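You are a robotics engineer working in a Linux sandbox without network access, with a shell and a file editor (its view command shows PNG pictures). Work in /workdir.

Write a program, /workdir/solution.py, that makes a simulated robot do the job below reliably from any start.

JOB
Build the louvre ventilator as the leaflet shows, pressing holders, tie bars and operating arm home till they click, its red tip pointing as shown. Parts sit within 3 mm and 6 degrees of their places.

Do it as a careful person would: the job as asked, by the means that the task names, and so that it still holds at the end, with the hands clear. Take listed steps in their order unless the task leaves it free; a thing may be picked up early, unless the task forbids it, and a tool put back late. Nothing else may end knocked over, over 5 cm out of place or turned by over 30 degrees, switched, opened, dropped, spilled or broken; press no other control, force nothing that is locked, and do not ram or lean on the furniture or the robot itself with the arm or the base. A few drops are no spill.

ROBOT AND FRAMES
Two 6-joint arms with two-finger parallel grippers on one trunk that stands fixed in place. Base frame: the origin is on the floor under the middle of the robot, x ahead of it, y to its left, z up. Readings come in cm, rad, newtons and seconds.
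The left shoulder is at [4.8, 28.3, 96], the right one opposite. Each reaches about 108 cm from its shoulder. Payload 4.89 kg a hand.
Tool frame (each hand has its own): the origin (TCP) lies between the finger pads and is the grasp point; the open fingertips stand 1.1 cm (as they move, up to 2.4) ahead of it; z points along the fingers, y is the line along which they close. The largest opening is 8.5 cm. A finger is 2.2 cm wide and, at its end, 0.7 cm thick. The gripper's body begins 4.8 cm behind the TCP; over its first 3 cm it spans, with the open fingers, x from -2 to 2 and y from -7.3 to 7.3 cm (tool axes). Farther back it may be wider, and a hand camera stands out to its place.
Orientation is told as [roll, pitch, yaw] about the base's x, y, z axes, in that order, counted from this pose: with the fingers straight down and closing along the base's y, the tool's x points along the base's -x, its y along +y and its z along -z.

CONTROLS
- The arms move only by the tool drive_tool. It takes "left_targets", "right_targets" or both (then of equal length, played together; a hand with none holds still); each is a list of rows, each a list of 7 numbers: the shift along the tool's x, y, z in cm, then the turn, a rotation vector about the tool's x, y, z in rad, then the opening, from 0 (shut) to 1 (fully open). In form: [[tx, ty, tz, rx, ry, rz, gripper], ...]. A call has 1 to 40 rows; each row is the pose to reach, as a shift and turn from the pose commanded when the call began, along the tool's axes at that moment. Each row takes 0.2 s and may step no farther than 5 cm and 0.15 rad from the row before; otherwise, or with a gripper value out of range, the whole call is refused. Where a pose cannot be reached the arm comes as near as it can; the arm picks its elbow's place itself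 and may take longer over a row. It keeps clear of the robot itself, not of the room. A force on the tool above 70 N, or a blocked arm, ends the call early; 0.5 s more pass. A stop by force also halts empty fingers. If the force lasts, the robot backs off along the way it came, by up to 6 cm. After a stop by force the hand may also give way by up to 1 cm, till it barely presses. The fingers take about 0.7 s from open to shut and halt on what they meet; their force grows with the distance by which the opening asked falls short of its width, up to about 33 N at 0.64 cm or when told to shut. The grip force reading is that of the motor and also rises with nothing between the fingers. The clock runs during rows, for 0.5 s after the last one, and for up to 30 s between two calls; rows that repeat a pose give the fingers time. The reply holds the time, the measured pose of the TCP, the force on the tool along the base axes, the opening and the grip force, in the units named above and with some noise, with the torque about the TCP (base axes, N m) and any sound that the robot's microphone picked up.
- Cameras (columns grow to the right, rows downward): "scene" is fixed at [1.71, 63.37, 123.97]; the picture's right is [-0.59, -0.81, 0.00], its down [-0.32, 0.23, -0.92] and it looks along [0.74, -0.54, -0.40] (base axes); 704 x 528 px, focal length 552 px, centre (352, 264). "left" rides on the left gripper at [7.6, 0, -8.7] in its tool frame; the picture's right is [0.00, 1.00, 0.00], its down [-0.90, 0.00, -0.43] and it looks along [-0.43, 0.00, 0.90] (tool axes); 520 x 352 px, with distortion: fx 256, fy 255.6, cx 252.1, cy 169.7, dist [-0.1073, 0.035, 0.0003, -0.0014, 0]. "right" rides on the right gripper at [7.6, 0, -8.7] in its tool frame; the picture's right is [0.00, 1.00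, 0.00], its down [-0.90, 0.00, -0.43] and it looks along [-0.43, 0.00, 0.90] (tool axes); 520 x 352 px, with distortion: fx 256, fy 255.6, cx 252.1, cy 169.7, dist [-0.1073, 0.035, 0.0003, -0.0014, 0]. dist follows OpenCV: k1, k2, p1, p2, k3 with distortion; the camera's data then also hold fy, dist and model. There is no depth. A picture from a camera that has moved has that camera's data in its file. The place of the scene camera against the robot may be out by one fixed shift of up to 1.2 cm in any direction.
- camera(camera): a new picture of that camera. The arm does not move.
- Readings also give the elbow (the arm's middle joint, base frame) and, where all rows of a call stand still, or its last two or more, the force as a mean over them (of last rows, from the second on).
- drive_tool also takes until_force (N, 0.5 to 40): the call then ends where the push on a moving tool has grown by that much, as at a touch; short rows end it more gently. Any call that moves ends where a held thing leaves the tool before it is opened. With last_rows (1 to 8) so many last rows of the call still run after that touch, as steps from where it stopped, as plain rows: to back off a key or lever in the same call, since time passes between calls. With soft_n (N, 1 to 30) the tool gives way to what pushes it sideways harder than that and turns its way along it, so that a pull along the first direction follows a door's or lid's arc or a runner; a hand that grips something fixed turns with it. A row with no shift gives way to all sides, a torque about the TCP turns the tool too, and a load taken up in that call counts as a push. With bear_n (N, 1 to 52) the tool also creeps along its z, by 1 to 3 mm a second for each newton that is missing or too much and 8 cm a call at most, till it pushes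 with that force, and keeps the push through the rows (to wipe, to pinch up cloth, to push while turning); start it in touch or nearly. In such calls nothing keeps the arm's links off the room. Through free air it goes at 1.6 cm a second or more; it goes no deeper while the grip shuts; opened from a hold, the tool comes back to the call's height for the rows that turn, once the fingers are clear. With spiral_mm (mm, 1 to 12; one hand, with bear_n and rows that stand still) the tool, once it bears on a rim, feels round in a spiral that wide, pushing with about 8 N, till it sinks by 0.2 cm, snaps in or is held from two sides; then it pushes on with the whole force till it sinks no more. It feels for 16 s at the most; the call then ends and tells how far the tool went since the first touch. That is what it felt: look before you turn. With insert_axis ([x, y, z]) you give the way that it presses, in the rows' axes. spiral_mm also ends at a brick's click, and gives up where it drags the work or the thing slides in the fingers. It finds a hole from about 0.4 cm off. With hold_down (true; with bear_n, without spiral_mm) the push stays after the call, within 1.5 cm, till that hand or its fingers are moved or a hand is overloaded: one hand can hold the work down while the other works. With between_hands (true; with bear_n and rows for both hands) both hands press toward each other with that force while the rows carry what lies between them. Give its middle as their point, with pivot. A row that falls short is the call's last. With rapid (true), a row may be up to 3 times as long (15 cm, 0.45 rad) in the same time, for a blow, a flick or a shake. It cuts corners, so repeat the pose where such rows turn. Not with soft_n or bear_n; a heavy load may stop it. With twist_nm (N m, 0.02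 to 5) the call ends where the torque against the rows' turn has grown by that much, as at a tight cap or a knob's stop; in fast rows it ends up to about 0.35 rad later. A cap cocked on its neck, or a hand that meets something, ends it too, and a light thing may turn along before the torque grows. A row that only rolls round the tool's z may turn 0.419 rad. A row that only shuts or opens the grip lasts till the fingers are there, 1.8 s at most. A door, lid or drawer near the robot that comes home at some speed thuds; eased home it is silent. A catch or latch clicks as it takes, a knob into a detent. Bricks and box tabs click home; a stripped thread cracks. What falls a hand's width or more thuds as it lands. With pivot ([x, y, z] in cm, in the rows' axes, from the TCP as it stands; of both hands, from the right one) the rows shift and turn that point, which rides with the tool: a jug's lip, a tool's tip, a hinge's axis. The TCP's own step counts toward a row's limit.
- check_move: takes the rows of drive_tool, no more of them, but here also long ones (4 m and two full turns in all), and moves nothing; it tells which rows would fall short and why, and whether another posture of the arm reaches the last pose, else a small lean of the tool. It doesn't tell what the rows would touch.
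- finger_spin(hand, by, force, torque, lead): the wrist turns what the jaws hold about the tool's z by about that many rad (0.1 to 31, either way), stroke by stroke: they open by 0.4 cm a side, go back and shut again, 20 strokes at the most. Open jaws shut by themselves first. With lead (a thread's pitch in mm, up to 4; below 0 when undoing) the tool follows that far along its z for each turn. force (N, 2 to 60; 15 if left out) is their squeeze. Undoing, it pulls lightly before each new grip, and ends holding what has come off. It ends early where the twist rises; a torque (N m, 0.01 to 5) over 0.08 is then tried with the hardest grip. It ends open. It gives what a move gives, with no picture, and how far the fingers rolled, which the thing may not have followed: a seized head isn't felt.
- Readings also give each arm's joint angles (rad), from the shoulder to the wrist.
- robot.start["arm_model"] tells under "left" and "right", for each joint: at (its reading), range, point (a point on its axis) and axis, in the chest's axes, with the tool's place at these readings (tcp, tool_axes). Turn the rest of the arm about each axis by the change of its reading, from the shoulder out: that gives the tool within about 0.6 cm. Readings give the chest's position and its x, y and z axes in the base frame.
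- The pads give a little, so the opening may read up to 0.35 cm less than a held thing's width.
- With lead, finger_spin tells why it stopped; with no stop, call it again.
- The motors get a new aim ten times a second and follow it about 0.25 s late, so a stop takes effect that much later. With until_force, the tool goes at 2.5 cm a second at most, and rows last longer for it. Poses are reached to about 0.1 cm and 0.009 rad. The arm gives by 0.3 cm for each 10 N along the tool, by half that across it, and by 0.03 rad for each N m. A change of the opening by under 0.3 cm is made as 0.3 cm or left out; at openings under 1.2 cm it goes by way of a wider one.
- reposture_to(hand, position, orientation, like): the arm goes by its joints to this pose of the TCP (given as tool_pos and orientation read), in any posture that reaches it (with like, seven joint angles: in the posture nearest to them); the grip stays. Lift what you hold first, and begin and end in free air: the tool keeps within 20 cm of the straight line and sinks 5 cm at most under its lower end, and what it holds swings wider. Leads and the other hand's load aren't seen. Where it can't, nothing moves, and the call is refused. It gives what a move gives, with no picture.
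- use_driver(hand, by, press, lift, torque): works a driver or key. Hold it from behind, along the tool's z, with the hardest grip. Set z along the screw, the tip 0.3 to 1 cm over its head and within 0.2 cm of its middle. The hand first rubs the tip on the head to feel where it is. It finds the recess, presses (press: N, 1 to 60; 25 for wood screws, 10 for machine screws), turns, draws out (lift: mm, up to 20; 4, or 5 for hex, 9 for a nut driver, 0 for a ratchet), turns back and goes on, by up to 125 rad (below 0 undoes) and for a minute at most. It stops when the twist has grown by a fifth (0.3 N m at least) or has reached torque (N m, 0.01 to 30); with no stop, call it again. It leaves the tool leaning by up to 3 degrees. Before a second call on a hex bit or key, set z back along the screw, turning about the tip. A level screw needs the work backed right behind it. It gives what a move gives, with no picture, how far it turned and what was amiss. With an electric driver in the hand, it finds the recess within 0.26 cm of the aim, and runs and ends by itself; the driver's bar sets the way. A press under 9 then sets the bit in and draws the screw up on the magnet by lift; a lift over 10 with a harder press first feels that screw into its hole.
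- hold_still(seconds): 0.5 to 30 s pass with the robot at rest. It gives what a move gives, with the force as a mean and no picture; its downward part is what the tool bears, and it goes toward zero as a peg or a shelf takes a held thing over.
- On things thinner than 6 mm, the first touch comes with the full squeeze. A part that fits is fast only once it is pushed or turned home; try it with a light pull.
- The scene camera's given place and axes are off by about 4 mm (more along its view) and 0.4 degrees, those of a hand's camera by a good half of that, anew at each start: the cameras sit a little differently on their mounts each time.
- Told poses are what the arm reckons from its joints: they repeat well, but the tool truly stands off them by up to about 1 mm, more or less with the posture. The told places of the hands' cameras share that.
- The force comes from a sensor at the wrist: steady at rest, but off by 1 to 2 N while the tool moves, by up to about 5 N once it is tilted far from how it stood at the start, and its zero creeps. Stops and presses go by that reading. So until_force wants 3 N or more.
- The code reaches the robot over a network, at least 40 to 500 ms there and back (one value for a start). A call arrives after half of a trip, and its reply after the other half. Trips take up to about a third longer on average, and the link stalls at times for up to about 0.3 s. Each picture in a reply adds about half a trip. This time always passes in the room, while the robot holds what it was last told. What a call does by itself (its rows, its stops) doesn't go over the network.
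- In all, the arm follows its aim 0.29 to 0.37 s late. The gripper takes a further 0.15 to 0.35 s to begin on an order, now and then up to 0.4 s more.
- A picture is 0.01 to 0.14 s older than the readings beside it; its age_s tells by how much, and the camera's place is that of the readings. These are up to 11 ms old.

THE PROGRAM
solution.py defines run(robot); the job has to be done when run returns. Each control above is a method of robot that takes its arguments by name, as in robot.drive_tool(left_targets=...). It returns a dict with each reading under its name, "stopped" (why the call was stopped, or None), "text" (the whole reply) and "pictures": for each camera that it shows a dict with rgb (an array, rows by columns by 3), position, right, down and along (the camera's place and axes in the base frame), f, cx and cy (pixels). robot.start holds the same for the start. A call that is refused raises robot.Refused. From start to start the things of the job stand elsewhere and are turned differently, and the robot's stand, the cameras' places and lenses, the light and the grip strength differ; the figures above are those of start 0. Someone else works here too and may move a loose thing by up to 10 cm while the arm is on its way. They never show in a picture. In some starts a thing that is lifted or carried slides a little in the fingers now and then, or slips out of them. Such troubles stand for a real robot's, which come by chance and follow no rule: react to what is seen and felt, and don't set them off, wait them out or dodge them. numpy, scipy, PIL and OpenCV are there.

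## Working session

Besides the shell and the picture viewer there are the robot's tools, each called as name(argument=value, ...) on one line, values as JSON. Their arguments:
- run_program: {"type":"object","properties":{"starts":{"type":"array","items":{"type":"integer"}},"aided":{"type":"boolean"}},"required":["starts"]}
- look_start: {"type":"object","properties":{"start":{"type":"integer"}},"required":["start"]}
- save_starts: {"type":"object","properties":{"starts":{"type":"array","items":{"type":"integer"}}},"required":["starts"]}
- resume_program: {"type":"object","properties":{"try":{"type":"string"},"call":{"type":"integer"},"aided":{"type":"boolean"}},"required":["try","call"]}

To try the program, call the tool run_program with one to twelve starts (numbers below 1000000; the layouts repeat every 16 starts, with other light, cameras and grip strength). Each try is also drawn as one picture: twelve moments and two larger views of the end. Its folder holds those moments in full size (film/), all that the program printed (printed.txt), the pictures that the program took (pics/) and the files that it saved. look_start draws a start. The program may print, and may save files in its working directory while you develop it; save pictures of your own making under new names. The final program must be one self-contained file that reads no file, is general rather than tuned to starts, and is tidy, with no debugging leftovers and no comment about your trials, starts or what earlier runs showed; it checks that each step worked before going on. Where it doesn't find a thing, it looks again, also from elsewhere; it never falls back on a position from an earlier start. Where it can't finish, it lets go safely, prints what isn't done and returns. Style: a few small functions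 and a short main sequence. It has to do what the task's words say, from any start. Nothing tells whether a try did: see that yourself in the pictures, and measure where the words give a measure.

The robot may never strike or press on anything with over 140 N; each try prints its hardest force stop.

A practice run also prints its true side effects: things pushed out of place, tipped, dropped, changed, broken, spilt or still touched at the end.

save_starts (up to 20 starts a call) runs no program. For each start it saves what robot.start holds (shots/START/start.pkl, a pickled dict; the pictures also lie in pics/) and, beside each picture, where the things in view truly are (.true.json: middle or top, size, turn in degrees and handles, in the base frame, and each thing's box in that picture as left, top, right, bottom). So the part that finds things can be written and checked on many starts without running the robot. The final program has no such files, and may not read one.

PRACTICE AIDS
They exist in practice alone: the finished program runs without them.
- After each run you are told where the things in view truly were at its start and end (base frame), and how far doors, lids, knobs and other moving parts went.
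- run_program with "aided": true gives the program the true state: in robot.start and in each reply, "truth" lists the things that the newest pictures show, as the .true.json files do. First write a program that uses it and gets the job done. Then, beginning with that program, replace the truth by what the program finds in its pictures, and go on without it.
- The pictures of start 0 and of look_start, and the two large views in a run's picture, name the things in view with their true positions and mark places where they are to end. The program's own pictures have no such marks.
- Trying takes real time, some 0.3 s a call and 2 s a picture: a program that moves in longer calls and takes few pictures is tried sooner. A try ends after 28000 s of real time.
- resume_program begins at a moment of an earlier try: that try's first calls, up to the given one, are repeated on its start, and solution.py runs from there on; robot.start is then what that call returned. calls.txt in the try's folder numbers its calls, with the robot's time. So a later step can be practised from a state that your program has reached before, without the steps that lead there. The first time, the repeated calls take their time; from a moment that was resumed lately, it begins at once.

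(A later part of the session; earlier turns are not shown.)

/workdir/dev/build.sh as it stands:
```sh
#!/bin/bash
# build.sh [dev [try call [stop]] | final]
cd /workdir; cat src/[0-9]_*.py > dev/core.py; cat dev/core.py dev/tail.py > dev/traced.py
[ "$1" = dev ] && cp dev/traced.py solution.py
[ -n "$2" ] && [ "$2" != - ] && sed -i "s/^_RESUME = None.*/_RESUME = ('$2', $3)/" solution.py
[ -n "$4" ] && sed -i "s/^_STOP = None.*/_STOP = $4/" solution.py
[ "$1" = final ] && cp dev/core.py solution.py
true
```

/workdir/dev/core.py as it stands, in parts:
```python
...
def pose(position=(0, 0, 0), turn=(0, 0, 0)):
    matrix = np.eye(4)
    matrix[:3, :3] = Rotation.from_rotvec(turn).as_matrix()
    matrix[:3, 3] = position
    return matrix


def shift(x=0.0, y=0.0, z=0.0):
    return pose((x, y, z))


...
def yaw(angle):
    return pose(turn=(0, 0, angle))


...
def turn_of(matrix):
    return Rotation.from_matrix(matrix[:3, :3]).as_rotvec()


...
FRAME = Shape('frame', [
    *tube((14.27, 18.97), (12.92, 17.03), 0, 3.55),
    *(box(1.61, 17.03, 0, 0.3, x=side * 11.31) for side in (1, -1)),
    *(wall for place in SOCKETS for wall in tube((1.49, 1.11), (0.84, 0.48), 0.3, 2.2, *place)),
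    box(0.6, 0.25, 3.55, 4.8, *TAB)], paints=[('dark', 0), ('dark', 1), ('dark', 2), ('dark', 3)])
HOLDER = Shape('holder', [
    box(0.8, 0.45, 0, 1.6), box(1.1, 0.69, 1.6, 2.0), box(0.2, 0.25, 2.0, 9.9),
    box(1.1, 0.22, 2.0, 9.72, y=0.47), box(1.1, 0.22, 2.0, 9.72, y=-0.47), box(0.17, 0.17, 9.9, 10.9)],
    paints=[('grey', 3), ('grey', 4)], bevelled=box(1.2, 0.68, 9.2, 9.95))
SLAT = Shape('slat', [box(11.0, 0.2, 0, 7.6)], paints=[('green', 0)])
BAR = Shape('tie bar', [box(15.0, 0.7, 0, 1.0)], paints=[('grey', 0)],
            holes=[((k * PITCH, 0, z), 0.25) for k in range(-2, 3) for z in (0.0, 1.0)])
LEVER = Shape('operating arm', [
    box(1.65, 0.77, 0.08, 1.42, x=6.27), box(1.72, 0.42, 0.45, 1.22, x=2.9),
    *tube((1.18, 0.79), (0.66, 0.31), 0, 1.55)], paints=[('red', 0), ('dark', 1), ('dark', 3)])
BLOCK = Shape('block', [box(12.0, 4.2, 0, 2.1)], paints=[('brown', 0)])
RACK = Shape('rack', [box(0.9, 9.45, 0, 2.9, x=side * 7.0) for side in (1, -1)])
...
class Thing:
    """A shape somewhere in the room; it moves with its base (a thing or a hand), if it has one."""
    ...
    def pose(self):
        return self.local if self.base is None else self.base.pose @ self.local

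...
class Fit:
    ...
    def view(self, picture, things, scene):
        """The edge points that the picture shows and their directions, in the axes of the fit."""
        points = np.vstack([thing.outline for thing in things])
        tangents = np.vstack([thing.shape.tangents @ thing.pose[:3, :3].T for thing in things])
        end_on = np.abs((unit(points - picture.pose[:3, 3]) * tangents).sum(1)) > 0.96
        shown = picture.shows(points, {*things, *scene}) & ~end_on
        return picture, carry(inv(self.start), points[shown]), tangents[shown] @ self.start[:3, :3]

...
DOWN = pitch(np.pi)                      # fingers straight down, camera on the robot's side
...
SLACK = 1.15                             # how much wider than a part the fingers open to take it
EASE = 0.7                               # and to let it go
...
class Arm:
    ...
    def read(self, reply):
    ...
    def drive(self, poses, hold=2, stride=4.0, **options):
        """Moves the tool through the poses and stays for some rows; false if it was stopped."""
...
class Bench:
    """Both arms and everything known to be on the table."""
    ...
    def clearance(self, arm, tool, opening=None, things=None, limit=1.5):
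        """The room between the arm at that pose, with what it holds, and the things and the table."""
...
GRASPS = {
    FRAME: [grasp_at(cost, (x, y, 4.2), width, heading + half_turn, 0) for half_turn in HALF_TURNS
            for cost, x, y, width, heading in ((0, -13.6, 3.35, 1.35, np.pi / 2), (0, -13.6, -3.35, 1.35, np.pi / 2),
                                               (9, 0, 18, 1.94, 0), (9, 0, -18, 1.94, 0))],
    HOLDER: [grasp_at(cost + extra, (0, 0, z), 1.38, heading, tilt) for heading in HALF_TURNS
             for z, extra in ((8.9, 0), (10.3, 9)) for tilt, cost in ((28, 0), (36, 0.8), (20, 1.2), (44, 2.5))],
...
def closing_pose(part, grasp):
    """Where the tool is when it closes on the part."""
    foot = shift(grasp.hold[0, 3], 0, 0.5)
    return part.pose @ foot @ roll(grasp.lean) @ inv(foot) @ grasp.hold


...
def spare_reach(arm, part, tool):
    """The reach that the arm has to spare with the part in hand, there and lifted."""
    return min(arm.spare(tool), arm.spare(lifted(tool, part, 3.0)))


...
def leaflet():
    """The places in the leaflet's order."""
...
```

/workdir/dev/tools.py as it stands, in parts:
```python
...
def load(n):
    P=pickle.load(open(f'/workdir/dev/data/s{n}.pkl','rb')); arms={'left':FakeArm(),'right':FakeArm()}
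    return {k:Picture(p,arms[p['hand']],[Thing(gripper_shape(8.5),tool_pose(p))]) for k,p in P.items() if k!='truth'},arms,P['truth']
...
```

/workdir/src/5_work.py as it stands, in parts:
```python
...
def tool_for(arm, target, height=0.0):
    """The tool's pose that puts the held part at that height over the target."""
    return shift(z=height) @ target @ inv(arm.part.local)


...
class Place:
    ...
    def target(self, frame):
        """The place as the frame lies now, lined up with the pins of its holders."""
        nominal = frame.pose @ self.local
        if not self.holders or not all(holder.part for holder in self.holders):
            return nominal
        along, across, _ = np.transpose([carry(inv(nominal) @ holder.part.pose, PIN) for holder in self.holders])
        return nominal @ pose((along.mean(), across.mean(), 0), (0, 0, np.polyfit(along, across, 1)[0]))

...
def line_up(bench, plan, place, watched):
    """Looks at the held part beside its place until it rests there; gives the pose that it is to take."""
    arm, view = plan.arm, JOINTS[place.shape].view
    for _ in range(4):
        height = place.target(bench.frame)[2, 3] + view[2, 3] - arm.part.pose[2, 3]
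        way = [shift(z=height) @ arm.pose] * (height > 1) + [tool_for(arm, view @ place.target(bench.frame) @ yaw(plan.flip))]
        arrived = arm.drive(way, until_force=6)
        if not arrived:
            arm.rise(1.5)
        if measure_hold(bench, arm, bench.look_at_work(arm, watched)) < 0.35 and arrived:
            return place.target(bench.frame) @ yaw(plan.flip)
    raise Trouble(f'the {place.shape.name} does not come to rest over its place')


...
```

```bash
cd /workdir && python3 - <<'E'
p='src/5_work.py'
s=open(p).read()
old=s[s.index("        height = place.target(bench.frame)[2, 3] + view[2, 3]"):s.index("        if not arrived:")]
new='''        goal = tool_for(arm, view @ place.target(bench.frame) @ yaw(plan.flip))
        climb = goal[2, 3] - arm.pose[2, 3]
        arrived = arm.drive([shift(z=climb) @ arm.pose, goal] if climb > 1 else [goal], until_force=6)
'''
s=s.replace(old,new)
open(p,'w').write(s)
E
dev/build.sh dev; cat dev/mock.py; cat dev/tr.sh; grep -v "fit \|drive" runs/024_start15/trace.txt | head -30; dev/tr.sh 024_start15 42 65 . 200
```

```text
"""planning check without the robot: true layouts from the survey pictures, kinematic moves only"""
from tools import *
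class Mock:
    def __init__(s): s.start=pickle.load(open('/workdir/shots/0/start.pkl','rb'))
def layout(n):
    import os
    f=f'/workdir/dev/data/lay{n}.pkl'
    b=Bench(Mock())
    block, rack = Thing(BLOCK, np.eye(4)), Thing(RACK, np.eye(4))
    stock = [(b.frame,[]),(block, [Thing(HOLDER, shift(5.0 * k, 2.3 * side, 0.5), block) for k in range(-2, 3) for side in (1, -1)]),
             (rack, [Thing(SLAT, shift(0, 4.0 * k, 0.8), rack) for k in range(-2, 3)]),*((Thing(shape, np.eye(4)), []) for shape in (LEVER, BAR, BAR))]
    if not os.path.exists(f):
        P,arms,truth=load(n); S=[p for k,p in P.items() if k[1] in 'ABCD']
        for t,m in stock:
            b.things+=m; ok=b.locate(t,S)
            if t is b.frame:
                t.put(t.pose@yaw(np.pi*(t.pose[0,0]<0)),None)
                for h in 'lr':
                    V=[p for k,p in P.items() if k[0]==h and k[1] in 'k']; calibrate(V[0].arm,t,V,[])
            if not ok: print('NOT FOUND',t.shape.name)
        pickle.dump([t.pose for t,m in stock],open(f,'wb'))
    b.things=[]
    for (t,m),T in zip(stock,pickle.load(open(f,'rb'))): t.put(T,None); b.things+=[t,*m]
    b.far_limit=b.frame.middle[0]+19
    for a in b.arms: a.pose=a.parking; a.width=8.5
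    return b
def describe(plan):
    h=plan.grasp.hold; tilt=np.degrees(np.arcsin(-h[2,0]))
    return f"{plan.arm.name[0]}{tilt:.0f}"+(f"x{h[0,3]:.0f}" if abs(h[0,3])>.9 else '')+(f"L{np.degrees(plan.grasp.lean):.0f}" if plan.grasp.lean else '')
if __name__=='__main__':
  for n in map(int,sys.argv[1:]):
    b=layout(n); places=leaflet(); out=[]; t0=time.time()
    easy=max(spare_reach(a,Thing(BAR,places[15].target(b.frame)),places[15].target(b.frame)@g.hold) for a in b.arms for g in GRASPS[BAR])
    if not all(in_easy_reach(b,p) for p in places):
        plan=choose(b,[b.frame],shift(-4.3)@b.frame.pose,False); out.append('PULL'+(describe(plan) if plan else 'NONE')); b.frame.put(shift(-4.3)@b.frame.pose,None)
    for pl in places:
        if pl.shape is BAR or pl is places[10]:
            hs=pl.holders if pl.shape is BAR else places[:10]
            ok=[choose(b,[h.part],h.target(b.frame),False) for h in hs]; out.append('{'+''.join('X' if p is None else '^' if p.grasp.cost>8 else '.' for p in ok)+'}')
        parts=[t for t in b.things if t.shape is pl.shape and all(t is not o.part for o in places)]; T=pl.target(b.frame); plan=choose(b,parts,T)
        for seat in () if plan else b.free_seats(pl.shape):
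            first=choose(b,[seat],T) and choose(b,parts,seat.pose)
            if first:
                first.part.put(seat.pose@yaw(first.flip),seat.base); out.append('VIA'+describe(first)); plan=choose(b,[first.part],T); break
        if plan is None: out.append('NONE'); part=parts[0]
        else: out.append(describe(plan)); part=plan.part
        part.put(T,b.frame); pl.part=part
    print(n,xyy(b.frame.pose)[:2],f'{easy:.1f}',' '.join(out),f'{time.time()-t0:.0f}s')
#!/bin/bash
# tr.sh TRY from to [grep pattern]
d=$(ls -d /workdir/runs/$1* | tail -1)
awk -v a=$2 -v b=$3 '{n=substr($1,2)+0; if ($1 !~ /^\[/ || (n>=a && n<=b)) print}' $d/trace.txt | sed 's/  */ /g; s/\[ /[/g; s/ \]/]/g; s/; the commanded pose is now the measured one//; s/(the readings are from after the stop)//' | grep -E "${4:-.}" | cut -c1-${5:-200}
[18]  locate frame True [86.75  9.93 74.    0.    0.   -0.12] 4.6s
[28]  calibrate True 0.8s
[39]  calibrate True 0.7s
[39]  locate block True [ 90.47 -18.98  74.     0.     0.     1.87] 3.8s
[39]  locate rack True [86.25 47.21 74.    0.    0.   30.43] 2.1s
[39]  locate operating arm True [ 74.73 -23.87  74.     0.     0.   127.37] 1.5s
[39]  locate tie bar True [ 85.55 -39.51  74.     0.     0.     1.81] 1.3s
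[39]  locate tie bar True [ 84.39 -29.83  74.     0.     0.   175.65] 1.4s
[39] choose ('left', array([86.97, 10.  , 74.  ,  0.  ,  0.  ,  0.06]), 'hold', array([-13.6 ,   3.35,   4.2 ,   0.  ,   0.  , -90.  ]), 0.0) 0.0s
[53]  nudge  0.3s
[53] choose ('left', array([ 80.4 , -17.01,  74.5 ,   0.  ,   0.  ,   1.87]), 'hold', array([  0. ,   0. ,   8.9,   0. , -28. ,   0. ]), 0.0) 0.1s
[61]  take  0.3s
[65]  watcher True 0.1s
[65] Traceback (most recent call last):
  File "solution.py", line 1461, in run
    _run(rec)
    ~~~~^^^^^
  File "solution.py", line 1297, in run
    persist(bench, fill, places, place)
    ~~~~~~~^^^^^^^^^^^^^^^^^^^^^^^^^^^^
  File "solution.py", line 1283, in persist
    return step(bench, *arguments, attempt)
  File "solution.py", line 1435, in fill
    _plain_fill(bench, places, place, attempt)
    ~~~~~~~~~~~^^^^^^^^^^^^^^^^^^^^^^^^^^^^^^^
  File "solution.py", line 1353, in wrapped
    r = plain(*a, **k)
  File "solution.py", line 1269, in fill
    install(bench, fetch(bench, parts, place.target(bench.frame)), place)
    ~~~~~~~^^^^^^^^^^^^^^^^^^^^^^^^^^^^^^^^^^^^^^^^^^^^^^^^^^^^^^^^^^^^^^
[42] drive l [73.37 13.23 89.35 0.11 0. -89.73] miss [0. -0.1 -0.07] F [0.1 0.1 0.1] [-0.03 0.02 -0.01] w 8.53 
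[43] fit frame p1/1 n759 s0.68 w0.67 [86.98 9.96 74. 0. 0. 0.06] d [0.01 -0.03 0. 0. 0. -0.] 
[43] fit frame p1/1 n759 s0.68 w0.67 [86.99 9.96 74. 0. 0. 0.] d [0.01 -0.03 0. 0. 0. -0.06] 
[44] drive l [73.33 13.31 89.33 0.11 0. -89.73] miss [-0.05 0.01 -0.02] F [0. 0.2 -0.3] [-0.04 0. -0.02] w 2.48 
[45] drive l [73.39 13.28 78.68 -0.11 0. -90.13] miss [0.01 -0.02 -0.02] F [0.3 0.1 0.2] [-0.04 0.03 0.] w 2.48 
[46] drive l [73.39 13.26 78.22 -0.11 0. -90.13] miss [0.01 -0.04 0.02] F [0.3 0.1 0.2] [-0.02 0.04 0.] w 2.48 
[47] drive l [73.39 13.26 78.22 -0.11 0. -90.13] miss [0. 0. 0.] F [0.1 -0.1 0.9] [0.12 0.01 0.] w 1.40 
[48] drive l [69.16 13.26 78.22 -0.17 -0.17 -89.9] miss [0.08 -0. 0.] F [2.9 0. 0.] [-0.08 -0.16 0.15] w 1.40 
[49] drive l [69.08 13.31 78.23 -0.17 -0.11 -89.9] miss [0. 0.05 0.01] F [1.8 -0.6 1.3] [0.05 0.08 0.08] w 1.40 
[50] drive l [69.03 13.27 78.21 0. 0. -89.84] miss [-0.05 0.01 -0.01] F [-0.2 0.6 0.5] [-0.26 0.12 0.06] w 1.40 
[51] drive l [69.04 13.26 78.21 0.11 0.11 -89.84] miss [-0.04 -0. -0.01] F [0.8 -1.3 -0.1] [-0.02 0.07 0.11] w 1.40 
[52] drive l [69.06 13.24 78.22 0.11 0.11 -89.84] miss [0.02 -0.02 0.01] F [0.1 0. -0.4] [-0.02 0. -0.01] w 2.08 
[53] drive l [69.07 13.25 89.97 0.11 0.11 -89.84] miss [0.01 0.01 0.03] F [-0.2 -0.2 -0.3] [0.02 -0.03 -0.01] w 2.08 
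[53] nudge 0.3s
[53] choose ('left', array([80.4 , -17.01, 74.5 , 0. , 0. , 1.87]), 'hold', array([0. , 0. , 8.9, 0. , -28. , 0.]), 0.0) 0.1s
[55] drive l [80.38 -16.96 89.65 1.04 -28.17 1.89] miss [-0.02 0.05 -0.] F [1.3 1.4 -0.7] [-0.21 0.12 -0.09] w 8.53 
[56] fit block p1/1 n891 s0.70 w0.68 [90.52 -18.98 74. 0. 0. 1.76] d [0.05 0.01 0. 0. 0. -0.11] 
[56] fit holder p1/1 n138 s0.78 w0.67 [80.46 -16.98 74.5 0. 0. 1.57] d [0.01 0. 0. 0. 0. -0.19] ERR [-0.04 0.02 0.] 0
[57] drive l [80.51 -17. 89.68 0.79 -28.18 1.38] miss [0.05 -0.02 0.03] F [0.8 1.4 -0.8] [-0.22 0.06 -0.1] w 2.51 
[58] drive l [80.44 -17.07 83.88 0.86 -27.72 2.01] miss [-0.02 -0.09 -0.02] F [1. 1.2 -0.6] [-0.18 0.09 -0.08] w 2.51 
[59] drive l [80.44 -16.92 83.35 0.84 -28.18 1.38] miss [-0.02 0.06 -0.05] F [1.1 1.1 -0.2] [-0.17 0.11 -0.08] w 2.51 
[60] drive l [80.44 -16.92 83.35 0.79 -28.18 1.38] miss [0. 0. 0.] F [1.1 1.3 -0.4] [-0.22 0.1 -0.1] w 1.35 
[61] drive l [80.45 -16.94 95.94 0.84 -28.18 1.38] miss [0.01 0.04 0.09] F [1.1 1.3 -1.] [-0.2 0.08 -0.1] w 1.35 
[61] take 0.3s
[62] drive l [93.95 23.41 95.53 -0.09 -27.79 0.4] miss [-0.03 0.03 -0.32] F [1.1 1. -0.8] [-0.16 0.08 -0.07] w 1.35 
[63] fit frame p1/1 n452 s0.71 w0.67 [82.61 10.07 74. 0. 0. 0.06] d [-0.07 0.11 0. 0. 0. -0.] 
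[63] fit frame p1/1 n452 s0.74 w0.71 [82.62 10.02 74. 0. 0. 0.31] d [-0.07 0.06 0. 0. 0. 0.25] 
[65] drive r [88.25 4.39 97.01 37.58 0.87 91.5] miss [0.02 -0.07 0.03] F [0.2 2.5 -0.1] [-0.27 -0.03 0.] w 8.53 
[65] watcher True 0.1s
[65] Traceback (most recent call last):
 File "solution.py", line 1461, in run
 _run(rec)
 ~~~~^^^^^
 File "solution.py", line 1297, in run
 persist(bench, fill, places, place)
 ~~~~~~~^^^^^^^^^^^^^^^^^^^^^^^^^^^^
 File "solution.py", line 1283, in persist
 return step(bench, *arguments, attempt)
 File "solution.py", line 1435, in fill
 _plain_fill(bench, places, place, attempt)
 ~~~~~~~~~~~^^^^^^^^^^^^^^^^^^^^^^^^^^^^^^^
 File "solution.py", line 1353, in wrapped
 r = plain(*a, **k)
 File "solution.py", line 1269, in fill
 install(bench, fetch(bench, parts, place.target(bench.frame)), place)
 ~~~~~~~^^^^^^^^^^^^^^^^^^^^^^^^^^^^^^^^^^^^^^^^^^^^^^^^^^^^^^^^^^^^^^
 File "solution.py", line 1205, in install
 tool = bring_in(bench, plan, place, watched)
 File "solution.py", line 1353, in wrapped
 r = plain(*a, **k)
 File "solution.py", line 1163, in bring_in
 goal = (shift(along) if place.shape is SLAT else step) @ line_up(bench, plan, place, watched)
 ~~~~~~~^^^^^^^^^^^^^^^^^^^^^^^^^^^^^
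 File "solution.py", line 1353, in wrapped
 r = plain(*a, **k)
 File "solution.py", line 1123, in line_up
 way = [shift(z=height) @ arm.pose] * (height > 1) + [tool_for(arm, view @ place.target(bench.frame) @ yaw(plan.flip))]
 ~~~~~~~~~~~~~~~~~~~~~~~~~~~~~^~~~~~~~~~~~~~
TypeError: can't multiply sequence by non-int of type 'numpy.bool'
```

run_program(starts=[10], aided=true)

```text
start 10: the program ran to its end; ended at 1536 s after 818 calls; force stops 0; side effects: none; picture: runs/025_start10/film.png
truly, at the start (base frame, cm): frosted slat middle [82.6, 54.5, 78.6], turned -113.0 degrees; frosted slat middle [81.0, 50.8, 78.6], turned -113.0 degrees; frosted slat middle [79.5, 47.1, 78.6], turned -113.0 degrees; frosted slat middle [77.9, 43.4, 78.6], turned -113.0 degrees; frosted slat middle [76.3, 39.8, 78.6], turned -113.0 degrees; blade holder middle [82.3, -17.8, 80.0], turned -84.0 degrees; blade holder middle [82.8, -22.4, 80.0], turned -84.0 degrees; blade holder middle [87.3, -17.3, 80.0], turned -84.0 degrees; blade holder middle [87.8, -21.9, 80.0], turned -84.0 degrees; blade holder middle [92.3, -16.8, 80.0], turned -84.0 degrees; blade holder middle [92.8, -21.4, 80.0], turned -84.0 degrees; blade holder middle [97.3, -16.2, 80.0], turned -84.0 degrees; blade holder middle [97.7, -20.8, 80.0], turned -84.0 degrees; blade holder middle [102.2, -15.7, 80.0], turned -84.0 degrees; blade holder middle [102.7, -20.3, 80.0], turned -84.0 degrees; tie bar middle [86.5, -32.0, 74.5], turned 11.0 degrees
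truly, at the end (base frame, cm): frosted slat middle [77.8, -3.4, 80.4], turned 90.0 degrees; frosted slat middle [77.9, 3.3, 80.4], turned 90.0 degrees; frosted slat middle [77.8, 10.1, 80.4], turned 90.0 degrees; frosted slat middle [77.9, 16.7, 80.4], turned 90.0 degrees; frosted slat middle [77.9, 23.4, 80.4], turned 90.0 degrees; blade holder middle [89.2, 23.4, 80.1], turned -91.0 degrees; blade holder middle [89.1, 16.7, 80.1], turned -90.0 degrees; blade holder middle [89.1, 3.3, 80.1], turned -90.0 degrees; blade holder middle [89.1, 10.0, 80.1], turned -91.0 degrees; blade holder middle [66.6, 23.5, 80.1], turned -90.0 degrees; blade holder middle [89.1, -3.4, 80.1], turned -90.0 degrees; blade holder middle [66.6, 10.1, 80.1], turned -90.0 degrees; blade holder middle [66.5, 16.8, 80.1], turned -90.0 degrees; blade holder middle [66.5, -3.3, 80.1], turned -90.0 degrees; blade holder middle [66.5, 3.4, 80.1], turned -90.0 degrees; tie bar middle [66.5, 10.1, 84.9], turned 90.0 degrees
Trouble: the tie bar has slipped out of the fingers.
Trouble: no way to bring a operating arm to its place.
Trouble: no way to bring a operating arm to its place.
Trouble: no way to bring a operating arm to its place.
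Trouble: no way to bring a operating arm to its place.
Trouble: no way to bring a operating arm to its place.
Trouble: no way to bring a operating arm to its place.
Stopped: it does not work. Not done: operating arm
calls 818 t 1536 real 1257 cpu 65
```

View /workdir/runs/025_start10/film.png

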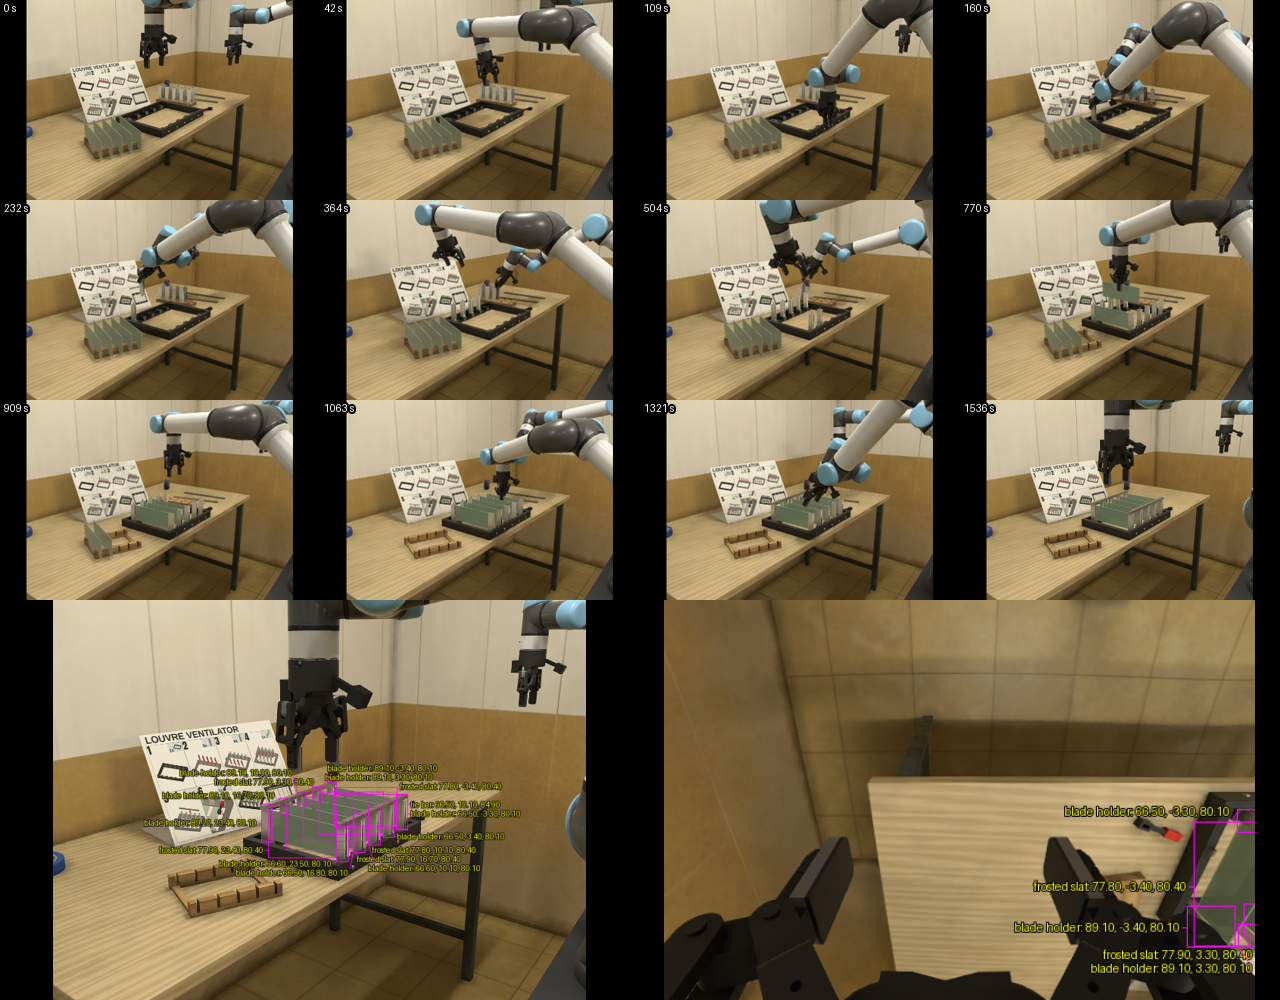

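```bash
cd /workdir && dev/tr.sh 025_start10 0 900 "FILLED|!!|nudge|locate|watcher F|press_home" 130; dev/tr.sh 025_start10 0 900 "line_up" | wc -l
```

```text
[18] locate frame True [81.77 9.74 74. 0. 0. -0.09] 4.6s
[39] locate block True [92.5 -19.06 74. 0. 0. 6.08] 3.6s
[39] locate rack True [79.51 47.13 74. 0. 0. 156.94] 1.9s
[39] locate operating arm True [69.19 -19.38 74. 0. 0. 69.9] 1.1s
[39] locate tie bar True [86.47 -32.02 74. 0. 0. 10.89] 1.1s
[39] locate tie bar True [86.64 -44.21 74. 0. 0. 4.46] 1.0s
[53] nudge 0.3s
[82] FILLED holder 1 [89.09 23.47 74.6 -0.02 0.18 -0.1] t 168
[127] FILLED holder 2 [89.08 16.78 74.6 -0.05 0.55 -0.1] t 258
[155] FILLED holder 3 [89.05 10.11 74.6 0.02 -0.03 -0.1] t 310
[182] FILLED holder 4 [89.02 3.4 74.6 0.1 0.49 -0.1] t 354
[210] FILLED holder 5 [89.05 -3.31 74.6 0.08 0.38 -0.1] t 398
[241] FILLED holder 6 [66.47 23.44 74.6 0.04 -0.37 -0.1] t 453
[268] FILLED holder 7 [66.44 16.75 74.6 0. -0.39 -0.1] t 499
[295] FILLED holder 8 [66.46 10.05 74.6 0.19 -0.04 -0.1] t 544
[322] FILLED holder 9 [66.44 3.37 74.6 0.07 -0.47 -0.1] t 590
[349] FILLED holder 10 [66.46 -3.33 74.6 0.02 -0.3 -0.1] t 636
[399] FILLED slat 1 [77.86 23.4 76.59 0. 0.03 -0.03] t 724
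[445] FILLED slat 2 [77.84 16.7 76.63 0. 0.16 -0.08] t 810
[491] FILLED slat 3 [77.81 10.08 76.61 0. 0.31 -0.04] t 896
[537] FILLED slat 4 [77.83 3.29 76.62 0. 0.02 -0.08] t 982
[582] FILLED slat 5 [77.81 -3.4 76.6 -0. -0.08 -0.07] t 1070
[622] FILLED far tie bar [89.08 10.05 84.45 0.08 -0. 89.91] t 1150
[638] nudge 0.4s
[650] nudge 0.4s
[664] !! drive Moved the tie bar has slipped out of the fingers
[664] !! take Moved the tie bar has slipped out of the fingers
[664] !! fill Moved the tie bar has slipped out of the fingers
[671] locate tie bar True [85.98 -32.37 74. 0. 0. 11.41] 0.6s
[688] nudge 0.4s
[698] nudge 0.5s
[714] nudge 0.4s
[725] nudge 0.5s
[738] nudge 0.4s
[756] nudge 0.4s
[768] nudge 0.5s
[779] nudge 0.5s
[815] FILLED near tie bar [66.5 10.1 84.49 -0.04 0. 90.06] t 1523
[815] !! fill Trouble no way to bring a operating arm to its place
[815] !! fill Trouble no way to bring a operating arm to its place
[815] !! fill Trouble no way to bring a operating arm to its place
[815] !! fill Trouble no way to bring a operating arm to its place
[815] !! fill Trouble no way to bring a operating arm to its place
[815] !! fill Trouble no way to bring a operating arm to its place
18
```

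```bash
cd /workdir && dev/tr.sh 025_start10 622 790 "fit holder|nudge|straighten|choose" 150 | sed 's/fit holder//' | head -70
```

```text
[628]  p2/3 n192 s0.63 w0.62 [66.53 23.47 74.6 -0.21 0.34 -0.1] d [0. 0. 0. -0.28 0.46 -0.] ERR [0.07 0.09 -0.] 0
[628]  p3/3 n243 s0.67 w0.66 [66.52 16.77 74.6 -0.04 -0.2 -0.1] d [0. 0. 0. -0.07 0.18 -0.] ERR [0.1 0.07 -0.] 0
[628]  p3/3 n162 s0.69 w0.59 [66.51 10.07 74.6 0.24 0.14 -0.1] d [-0. 0. 0. 0.12 0.01 -0.] ERR [0.02 0.05 -0.] 0
[628]  p3/3 n251 s0.70 w0.68 [66.5 3.37 74.6 0.17 -0.5 -0.1] d [0. 0. 0. 0.04 -0.01 0.] ERR [0.05 0.05 -0.] 0
[628]  p3/3 n295 s0.72 w0.73 [66.48 -3.33 74.6 0.28 0.62 -0.1] d [0. 0. 0. 0.15 0.82 0.] ERR [0.04 0.04 -0.] 1
[628] choose ('left', array([66.53, 23.47, 74.6 , -0.21, 0.34, -0.1]), 'hold', array([0. , 0. , 8.9, 0. , -28. , 0.]), 0.0) 0.0s
[638] nudge 0.4s
[638] choose ('right', array([66.47, -3.39, 74.6 , 0.28, 0.62, -0.1]), 'hold', array([0. , 0. , 8.9, 0. , -28. , 0.]), 0.0) 0.0s
[650] nudge 0.4s
[657]  p2/3 n195 s0.63 w0.61 [66.54 23.45 74.6 -0.2 -0.1 -0.1] d [0. 0. 0. -0.2 0.13 -0.] ERR [0.03 0.07 -0.] 0
[657]  p3/3 n248 s0.68 w0.62 [66.53 16.75 74.6 -0. -0.15 -0.1] d [0. 0. 0. 0.04 0.05 0.] ERR [0.11 0.05 -0.] 0
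[657]  p3/3 n155 s0.72 w0.65 [66.52 10.05 74.6 0.02 0.16 -0.1] d [0. 0. 0. -0.22 0.02 0.] ERR [0.03 0.05 -0.] 0
[657]  p3/3 n247 s0.72 w0.73 [66.5 3.35 74.6 0.25 -0.5 -0.1] d [0. 0. 0. 0.08 -0. 0.] ERR [0.06 0.03 -0.] 0
[657]  p3/3 n296 s0.74 w0.75 [66.49 -3.35 74.6 -0.05 0.04 -0.1] d [0. 0. 0. -0.05 0.27 -0.] ERR [-0. 0.06 -0.] 0
[657] straighten 3.2s
[657] choose ('right', array([86.47, -32.02, 74. , 0. , 0. , 10.89]), 'hold', array([-3.35, 0. , 2.59, 0. , 0. , 0.]), 0.0) 0.3s
[678]  p2/3 n192 s0.67 w0.65 [66.5 23.48 74.6 -0.19 0.08 -0.1] d [0. 0. 0. 0.02 0.17 -0.] ERR [0.01 0.1 -0.] 0
[678]  p3/3 n242 s0.69 w0.68 [66.49 16.78 74.6 -0.02 -0.14 -0.1] d [0. 0. 0. -0.02 0.01 -0.] ERR [0.08 0.08 -0.] 0
[678]  p3/3 n157 s0.68 w0.56 [66.48 10.08 74.6 0.05 0.23 -0.1] d [0. -0. 0. 0.03 0.07 -0.] ERR [-0. 0.07 -0.] 0
[678]  p3/3 n248 s0.72 w0.72 [66.46 3.38 74.6 0.24 -0.4 -0.1] d [-0. 0. 0. -0.01 0.1 0.] ERR [0.03 0.05 -0.] 0
[678]  p3/3 n301 s0.73 w0.74 [66.45 -3.32 74.6 -0.03 0.08 -0.1] d [0. -0. 0. 0.03 0.03 -0.] ERR [-0.04 0.08 -0.] 0
[678] choose ('left', array([66.5 , 23.48, 74.6 , -0.19, 0.08, -0.1]), 'hold', array([0. , 0. , 8.9, 0. , -28. , 0.]), 0.0) 0.0s
[688] nudge 0.4s
[688] choose ('left', array([66.51, 10.02, 74.6 , 0.05, 0.23, -0.1]), 'hold', array([0. , 0. , 8.9, 0. , -28. , 0.]), 0.0) 0.0s
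[698] nudge 0.5s
[704]  p2/3 n187 s0.66 w0.62 [66.5 23.45 74.6 -0.2 0.07 -0.1] d [0. -0. 0. -0.2 0.3 -0.] ERR [0.01 0.07 -0.] 0
[704]  p3/3 n248 s0.69 w0.65 [66.49 16.75 74.6 0.02 -0.22 -0.1] d [0. 0. 0. 0.05 -0.08 0.] ERR [0.07 0.05 -0.] 0
[704]  p3/3 n148 s0.76 w0.72 [66.48 10.05 74.6 -0.16 -0.62 -0.1] d [0. 0. 0. -0.16 -0.39 -0.] ERR [0.02 0.07 -0.] 1
[704]  p3/3 n254 s0.74 w0.75 [66.47 3.35 74.6 0.24 -0.38 -0.1] d [-0. 0. -0. 0. 0.02 0.] ERR [0.03 0.03 -0.] 0
[704]  p3/3 n294 s0.73 w0.73 [66.45 -3.35 74.6 0.14 0.36 -0.1] d [0. 0. 0. 0.17 0.28 -0.] ERR [-0.01 0.04 -0.] 0
[704] choose ('left', array([66.5 , 23.45, 74.6 , -0.2 , 0.07, -0.1]), 'hold', array([0. , 0. , 8.9, 0. , -28. , 0.]), 0.0) 0.0s
[714] nudge 0.4s
[714] choose ('left', array([66.49, 10.03, 74.6 , -0.16, -0.62, -0.1]), 'hold', array([0. , 0. , 8.9, 0. , -28. , 0.]), 0.0) 0.0s
[725] nudge 0.5s
[725] choose ('right', array([66.5 , -3.36, 74.6 , 0.14, 0.36, -0.1]), 'hold', array([0. , 0. , 8.9, 0. , -28. , 0.]), 0.0) 0.0s
[738] nudge 0.4s
[745]  p2/3 n192 s0.66 w0.64 [66.53 23.48 74.6 -0.15 0.17 -0.1] d [0. 0. 0. -0.15 0.4 -0.] ERR [0.04 0.09 -0.] 0
[745]  p3/3 n246 s0.70 w0.64 [66.52 16.78 74.6 0.02 -0.23 -0.1] d [0. 0. 0. -0. -0.01 -0.] ERR [0.09 0.08 -0.] 0
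[745]  p3/3 n148 s0.70 w0.65 [66.5 10.08 74.6 -0.01 0.22 -0.1] d [0. 0. 0. -0.01 0.45 -0.] ERR [0.03 0.08 -0.] 0
[745]  p3/3 n254 s0.72 w0.71 [66.49 3.38 74.6 0.28 -0.49 -0.1] d [0. 0. 0. 0.04 -0.11 -0.] ERR [0.05 0.05 -0.] 0
[745]  p3/3 n293 s0.74 w0.74 [66.48 -3.32 74.6 -0.13 -0.09 -0.1] d [0. -0. 0. -0.13 0.14 -0.] ERR [-0.03 0.09 -0.] 1
[745] choose ('left', array([66.53, 23.48, 74.6 , -0.15, 0.17, -0.1]), 'hold', array([0. , 0. , 8.9, 0. , -28. , 0.]), 0.0) 0.0s
[756] nudge 0.4s
[756] choose ('left', array([66.51, 10.03, 74.6 , -0.01, 0.22, -0.1]), 'hold', array([0. , 0. , 8.9, 0. , -28. , 0.]), 0.0) 0.0s
[768] nudge 0.5s
[768] choose ('left', array([66.52, 3.36, 74.6 , 0.28, -0.49, -0.1]), 'hold', array([0. , 0. , 8.9, 0. , -28. , 0.]), 0.0) 0.0s
[779] nudge 0.5s
[785]  p2/3 n187 s0.66 w0.65 [66.5 23.46 74.6 -0.3 0.36 -0.11] d [-0. 0. 0. -0.3 0.59 -0.] ERR [0.03 0.09 -0.] 0
[785]  p3/3 n242 s0.68 w0.63 [66.49 16.76 74.6 0.07 -0.19 -0.1] d [-0. -0. 0. 0.05 0.04 0.] ERR [0.07 0.05 -0.] 0
[785]  p3/3 n150 s0.73 w0.66 [66.47 10.06 74.6 -0.25 -0.04 -0.1] d [0. 0. 0. -0.25 0.19 -0.] ERR [-0.03 0.08 -0.] 0
[785]  p3/3 n253 s0.74 w0.76 [66.46 3.36 74.6 -0.14 -0.29 -0.1] d [0. -0. 0. -0.14 -0.06 -0.] ERR [0.03 0.07 -0.] 1
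[785]  p3/3 n292 s0.71 w0.71 [66.45 -3.34 74.6 0.26 0.45 -0.1] d [0. 0. -0. 0.39 0.53 -0.] ERR [-0.01 0.04 -0.] 0
[785] straighten 8.1s
[785] choose ('right', array([85.98, -32.37, 74. , 0. , 0. , 11.41]), 'hold', array([-3.35, 0. , 2.59, 0. , 0. , 0.]), 0.0) 0.2s
```

```bash
cd /workdir && cat dev/tools.py | head -40; cat > dev/state.py <<'E'
"""state(TRY, call) -> bench, places from a run's states.pkl"""
import sys,pickle,numpy as np
sys.path.insert(0,'/workdir/dev')
import core
from core import *
np.set_printoptions(precision=2, suppress=True, linewidth=200)
class Mock:
    def __init__(s): s.start=pickle.load(open('/workdir/shots/0/start.pkl','rb'))
SH={s.name: s for s in (FRAME, HOLDER, SLAT, BAR, LEVER, BLOCK, RACK)}
def p6(T):
    h = np.arctan2(T[1, 0], T[0, 0])
    return np.r_[T[:3, 3], np.degrees(turn_of(T @ yaw(-h))[:2]), np.degrees(h)].round(2)
def state(tr,call=None):
    D=pickle.load(open(f'/workdir/runs/{tr}/states.pkl','rb')); d=D[max(D) if call is None else call]
    b=Bench(Mock()); places=leaflet()
    b.things=[Thing(SH[n],T) for n,T,_ in d['things']]
    for t,(_,_,k) in zip(b.things,d['things']): t.base=None if k is None else b.things[k]
    b.frame,b.far_limit=b.things[d['frame']],d['far']
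    for a,m in zip(b.arms,d['mounts']): a.mount=m; a.pose=a.parking; a.width=8.5
    for p,k in zip(places,d['parts']): p.part=None if k is None else b.things[k]
    return b,places
E
cat > /tmp/a.py <<'E'
from state import *
b,places=state('025_start10')
lev=[t for t in b.things if t.shape is LEVER][0]
T=places[-1].target(b.frame); print(p6(lev.pose),p6(T))
from core import *
for arm in b.arms:
  for g in GRASPS[LEVER]:
    st=closing_pose(lev,g); end=T@g.hold; others=[t for t in b.things if t is not lev]
    print(arm.name,p6(g.hold@inv(DOWN))[4:], round(spare_reach(arm,lev,st),1), round(spare_reach(arm,Thing(LEVER,T),end),1), round(b.clearance(arm,shift(z=.4)@st,g.width+SLACK,others),2), round(b.clearance(arm,shift(z=.6)@end,g.width+EASE,others),2))
E
cd dev && PYTHONPATH=. python3 /tmp/a.py
```

```text
import pickle,time,sys,numpy as np,cv2
import core as C
from core import *
from show import montage
np.set_printoptions(precision=3,suppress=True,linewidth=160)
class FakeArm:
    def __init__(s): s.mount=np.eye(4)
def tool_pose(p):
    T=np.eye(4);T[:3,:3]=p['tool_R'];T[:3,3]=p['tool_p'];return T
def load(n):
    P=pickle.load(open(f'/workdir/dev/data/s{n}.pkl','rb')); arms={'left':FakeArm(),'right':FakeArm()}
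    return {k:Picture(p,arms[p['hand']],[Thing(gripper_shape(8.5),tool_pose(p))]) for k,p in P.items() if k!='truth'},arms,P['truth']
def draw(pic,things,scene=(),scale=2,crop=None,gain=None,mask=False):
    rgb=pic.rgb*(gain or 150/np.percentile(pic.rgb,85))
    im=cv2.resize(np.clip(rgb,0,255).astype(np.uint8),None,fx=scale,fy=scale,interpolation=cv2.INTER_CUBIC)
    for t in things:
        X=t.outline; v=pic.shows(X,{*things,*scene}) if t not in pic.grippers else (X-pic.pose[:3,3])@pic.pose[:3,2]>2
        for a in pic.project(X[v]): cv2.circle(im,tuple(np.round((a+.5)*scale-.5).astype(int).tolist()),1,(0,255,0) if t not in pic.grippers else (255,255,0),-1)
    if crop is not None: im=im[max(0,crop[1])*scale:crop[3]*scale,max(0,crop[0])*scale:crop[2]*scale]
    return im[::-1,::-1].copy()
def xyy(T): return np.array([*T[:3,3],np.degrees(np.arctan2(T[1,0],T[0,0]))]).round(2).tolist()
def masked(pic):
    u,v=np.meshgrid(np.arange(0,520,2),np.arange(0,352,2)); uv=np.stack([u,v],-1).reshape(-1,1,2).astype(float)
    K=np.array([[pic.focal[0],0,pic.centre[0]],[0,pic.focal[1],pic.centre[1]],[0,0,1]])
    n=cv2.undistortPoints(uv,K,pic.lens).reshape(-1,2); X=carry(pic.pose,np.c_[n,np.ones(len(n))]*40)
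    m=~pic.shows(X).reshape(u.shape).repeat(2,0).repeat(2,1)
    im=np.clip(pic.rgb*2.0,0,255); im[m]=im[m]*0.7+(70,0,70); return im.astype(np.uint8)[::-1,::-1]
def calibrated(n):
    P,arms,truth=load(n)
    S=[p for k,p in P.items() if k[1] in 'ABCD']
    frame=Thing(FRAME,np.eye(4)); T=search(frame,[],S,WORK_AREA,np.eye(4),1)[0][1]
    frame.put(T@yaw(np.pi*(T[0,0]<0)),None)
    for h in 'lr':
        V=[p for k,p in P.items() if k[0]==h and k[1] in 'kCD']; calibrate(V[0].arm,frame,V,[])
    return P,S,frame,truthTraceback (most recent call last):
  File "/tmp/a.py", line 1, in <module>
    from state import *
  File "/workdir/dev/state.py", line 4, in <module>
    import core
  File "/workdir/dev/core.py", line 12, in <module>
    import cv2
ModuleNotFoundError: No module named 'cv2'
```

```bash
cd /workdir/dev && echo "PP=$PYTHONPATH"; cp /tmp/a.py a_.py; python3 a_.py
```

```text
[ 69.19 -19.38  74.     0.     0.    69.9 ] [72.78 -7.91 77.65  0.    0.   -0.1 ]
left [0. 0.] 1.4 6.1 1.0 0.09
left [-12.   0.] -0.9 10.6 1.0 0.0
left [12.  0.] 3.6 1.3 1.0 0.0
left [  0. 180.] 1.4 6.1 1.0 0.09
left [ 12. 180.] 3.6 1.3 1.0 0.0
left [-12. 180.] -0.9 6.8 1.0 0.0
right [0. 0.] 22.0 14.3 1.0 0.09
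right [-12.   0.] 25.5 19.3 1.0 0.0
right [12.  0.] 18.2 9.0 1.0 0.0
right [  0. 180.] 18.3 2.6 1.0 0.09
right [ 12. 180.] 16.8 2.1 1.0 0.0
right [-12. 180.] 19.6 3.0 1.0 0.0
```

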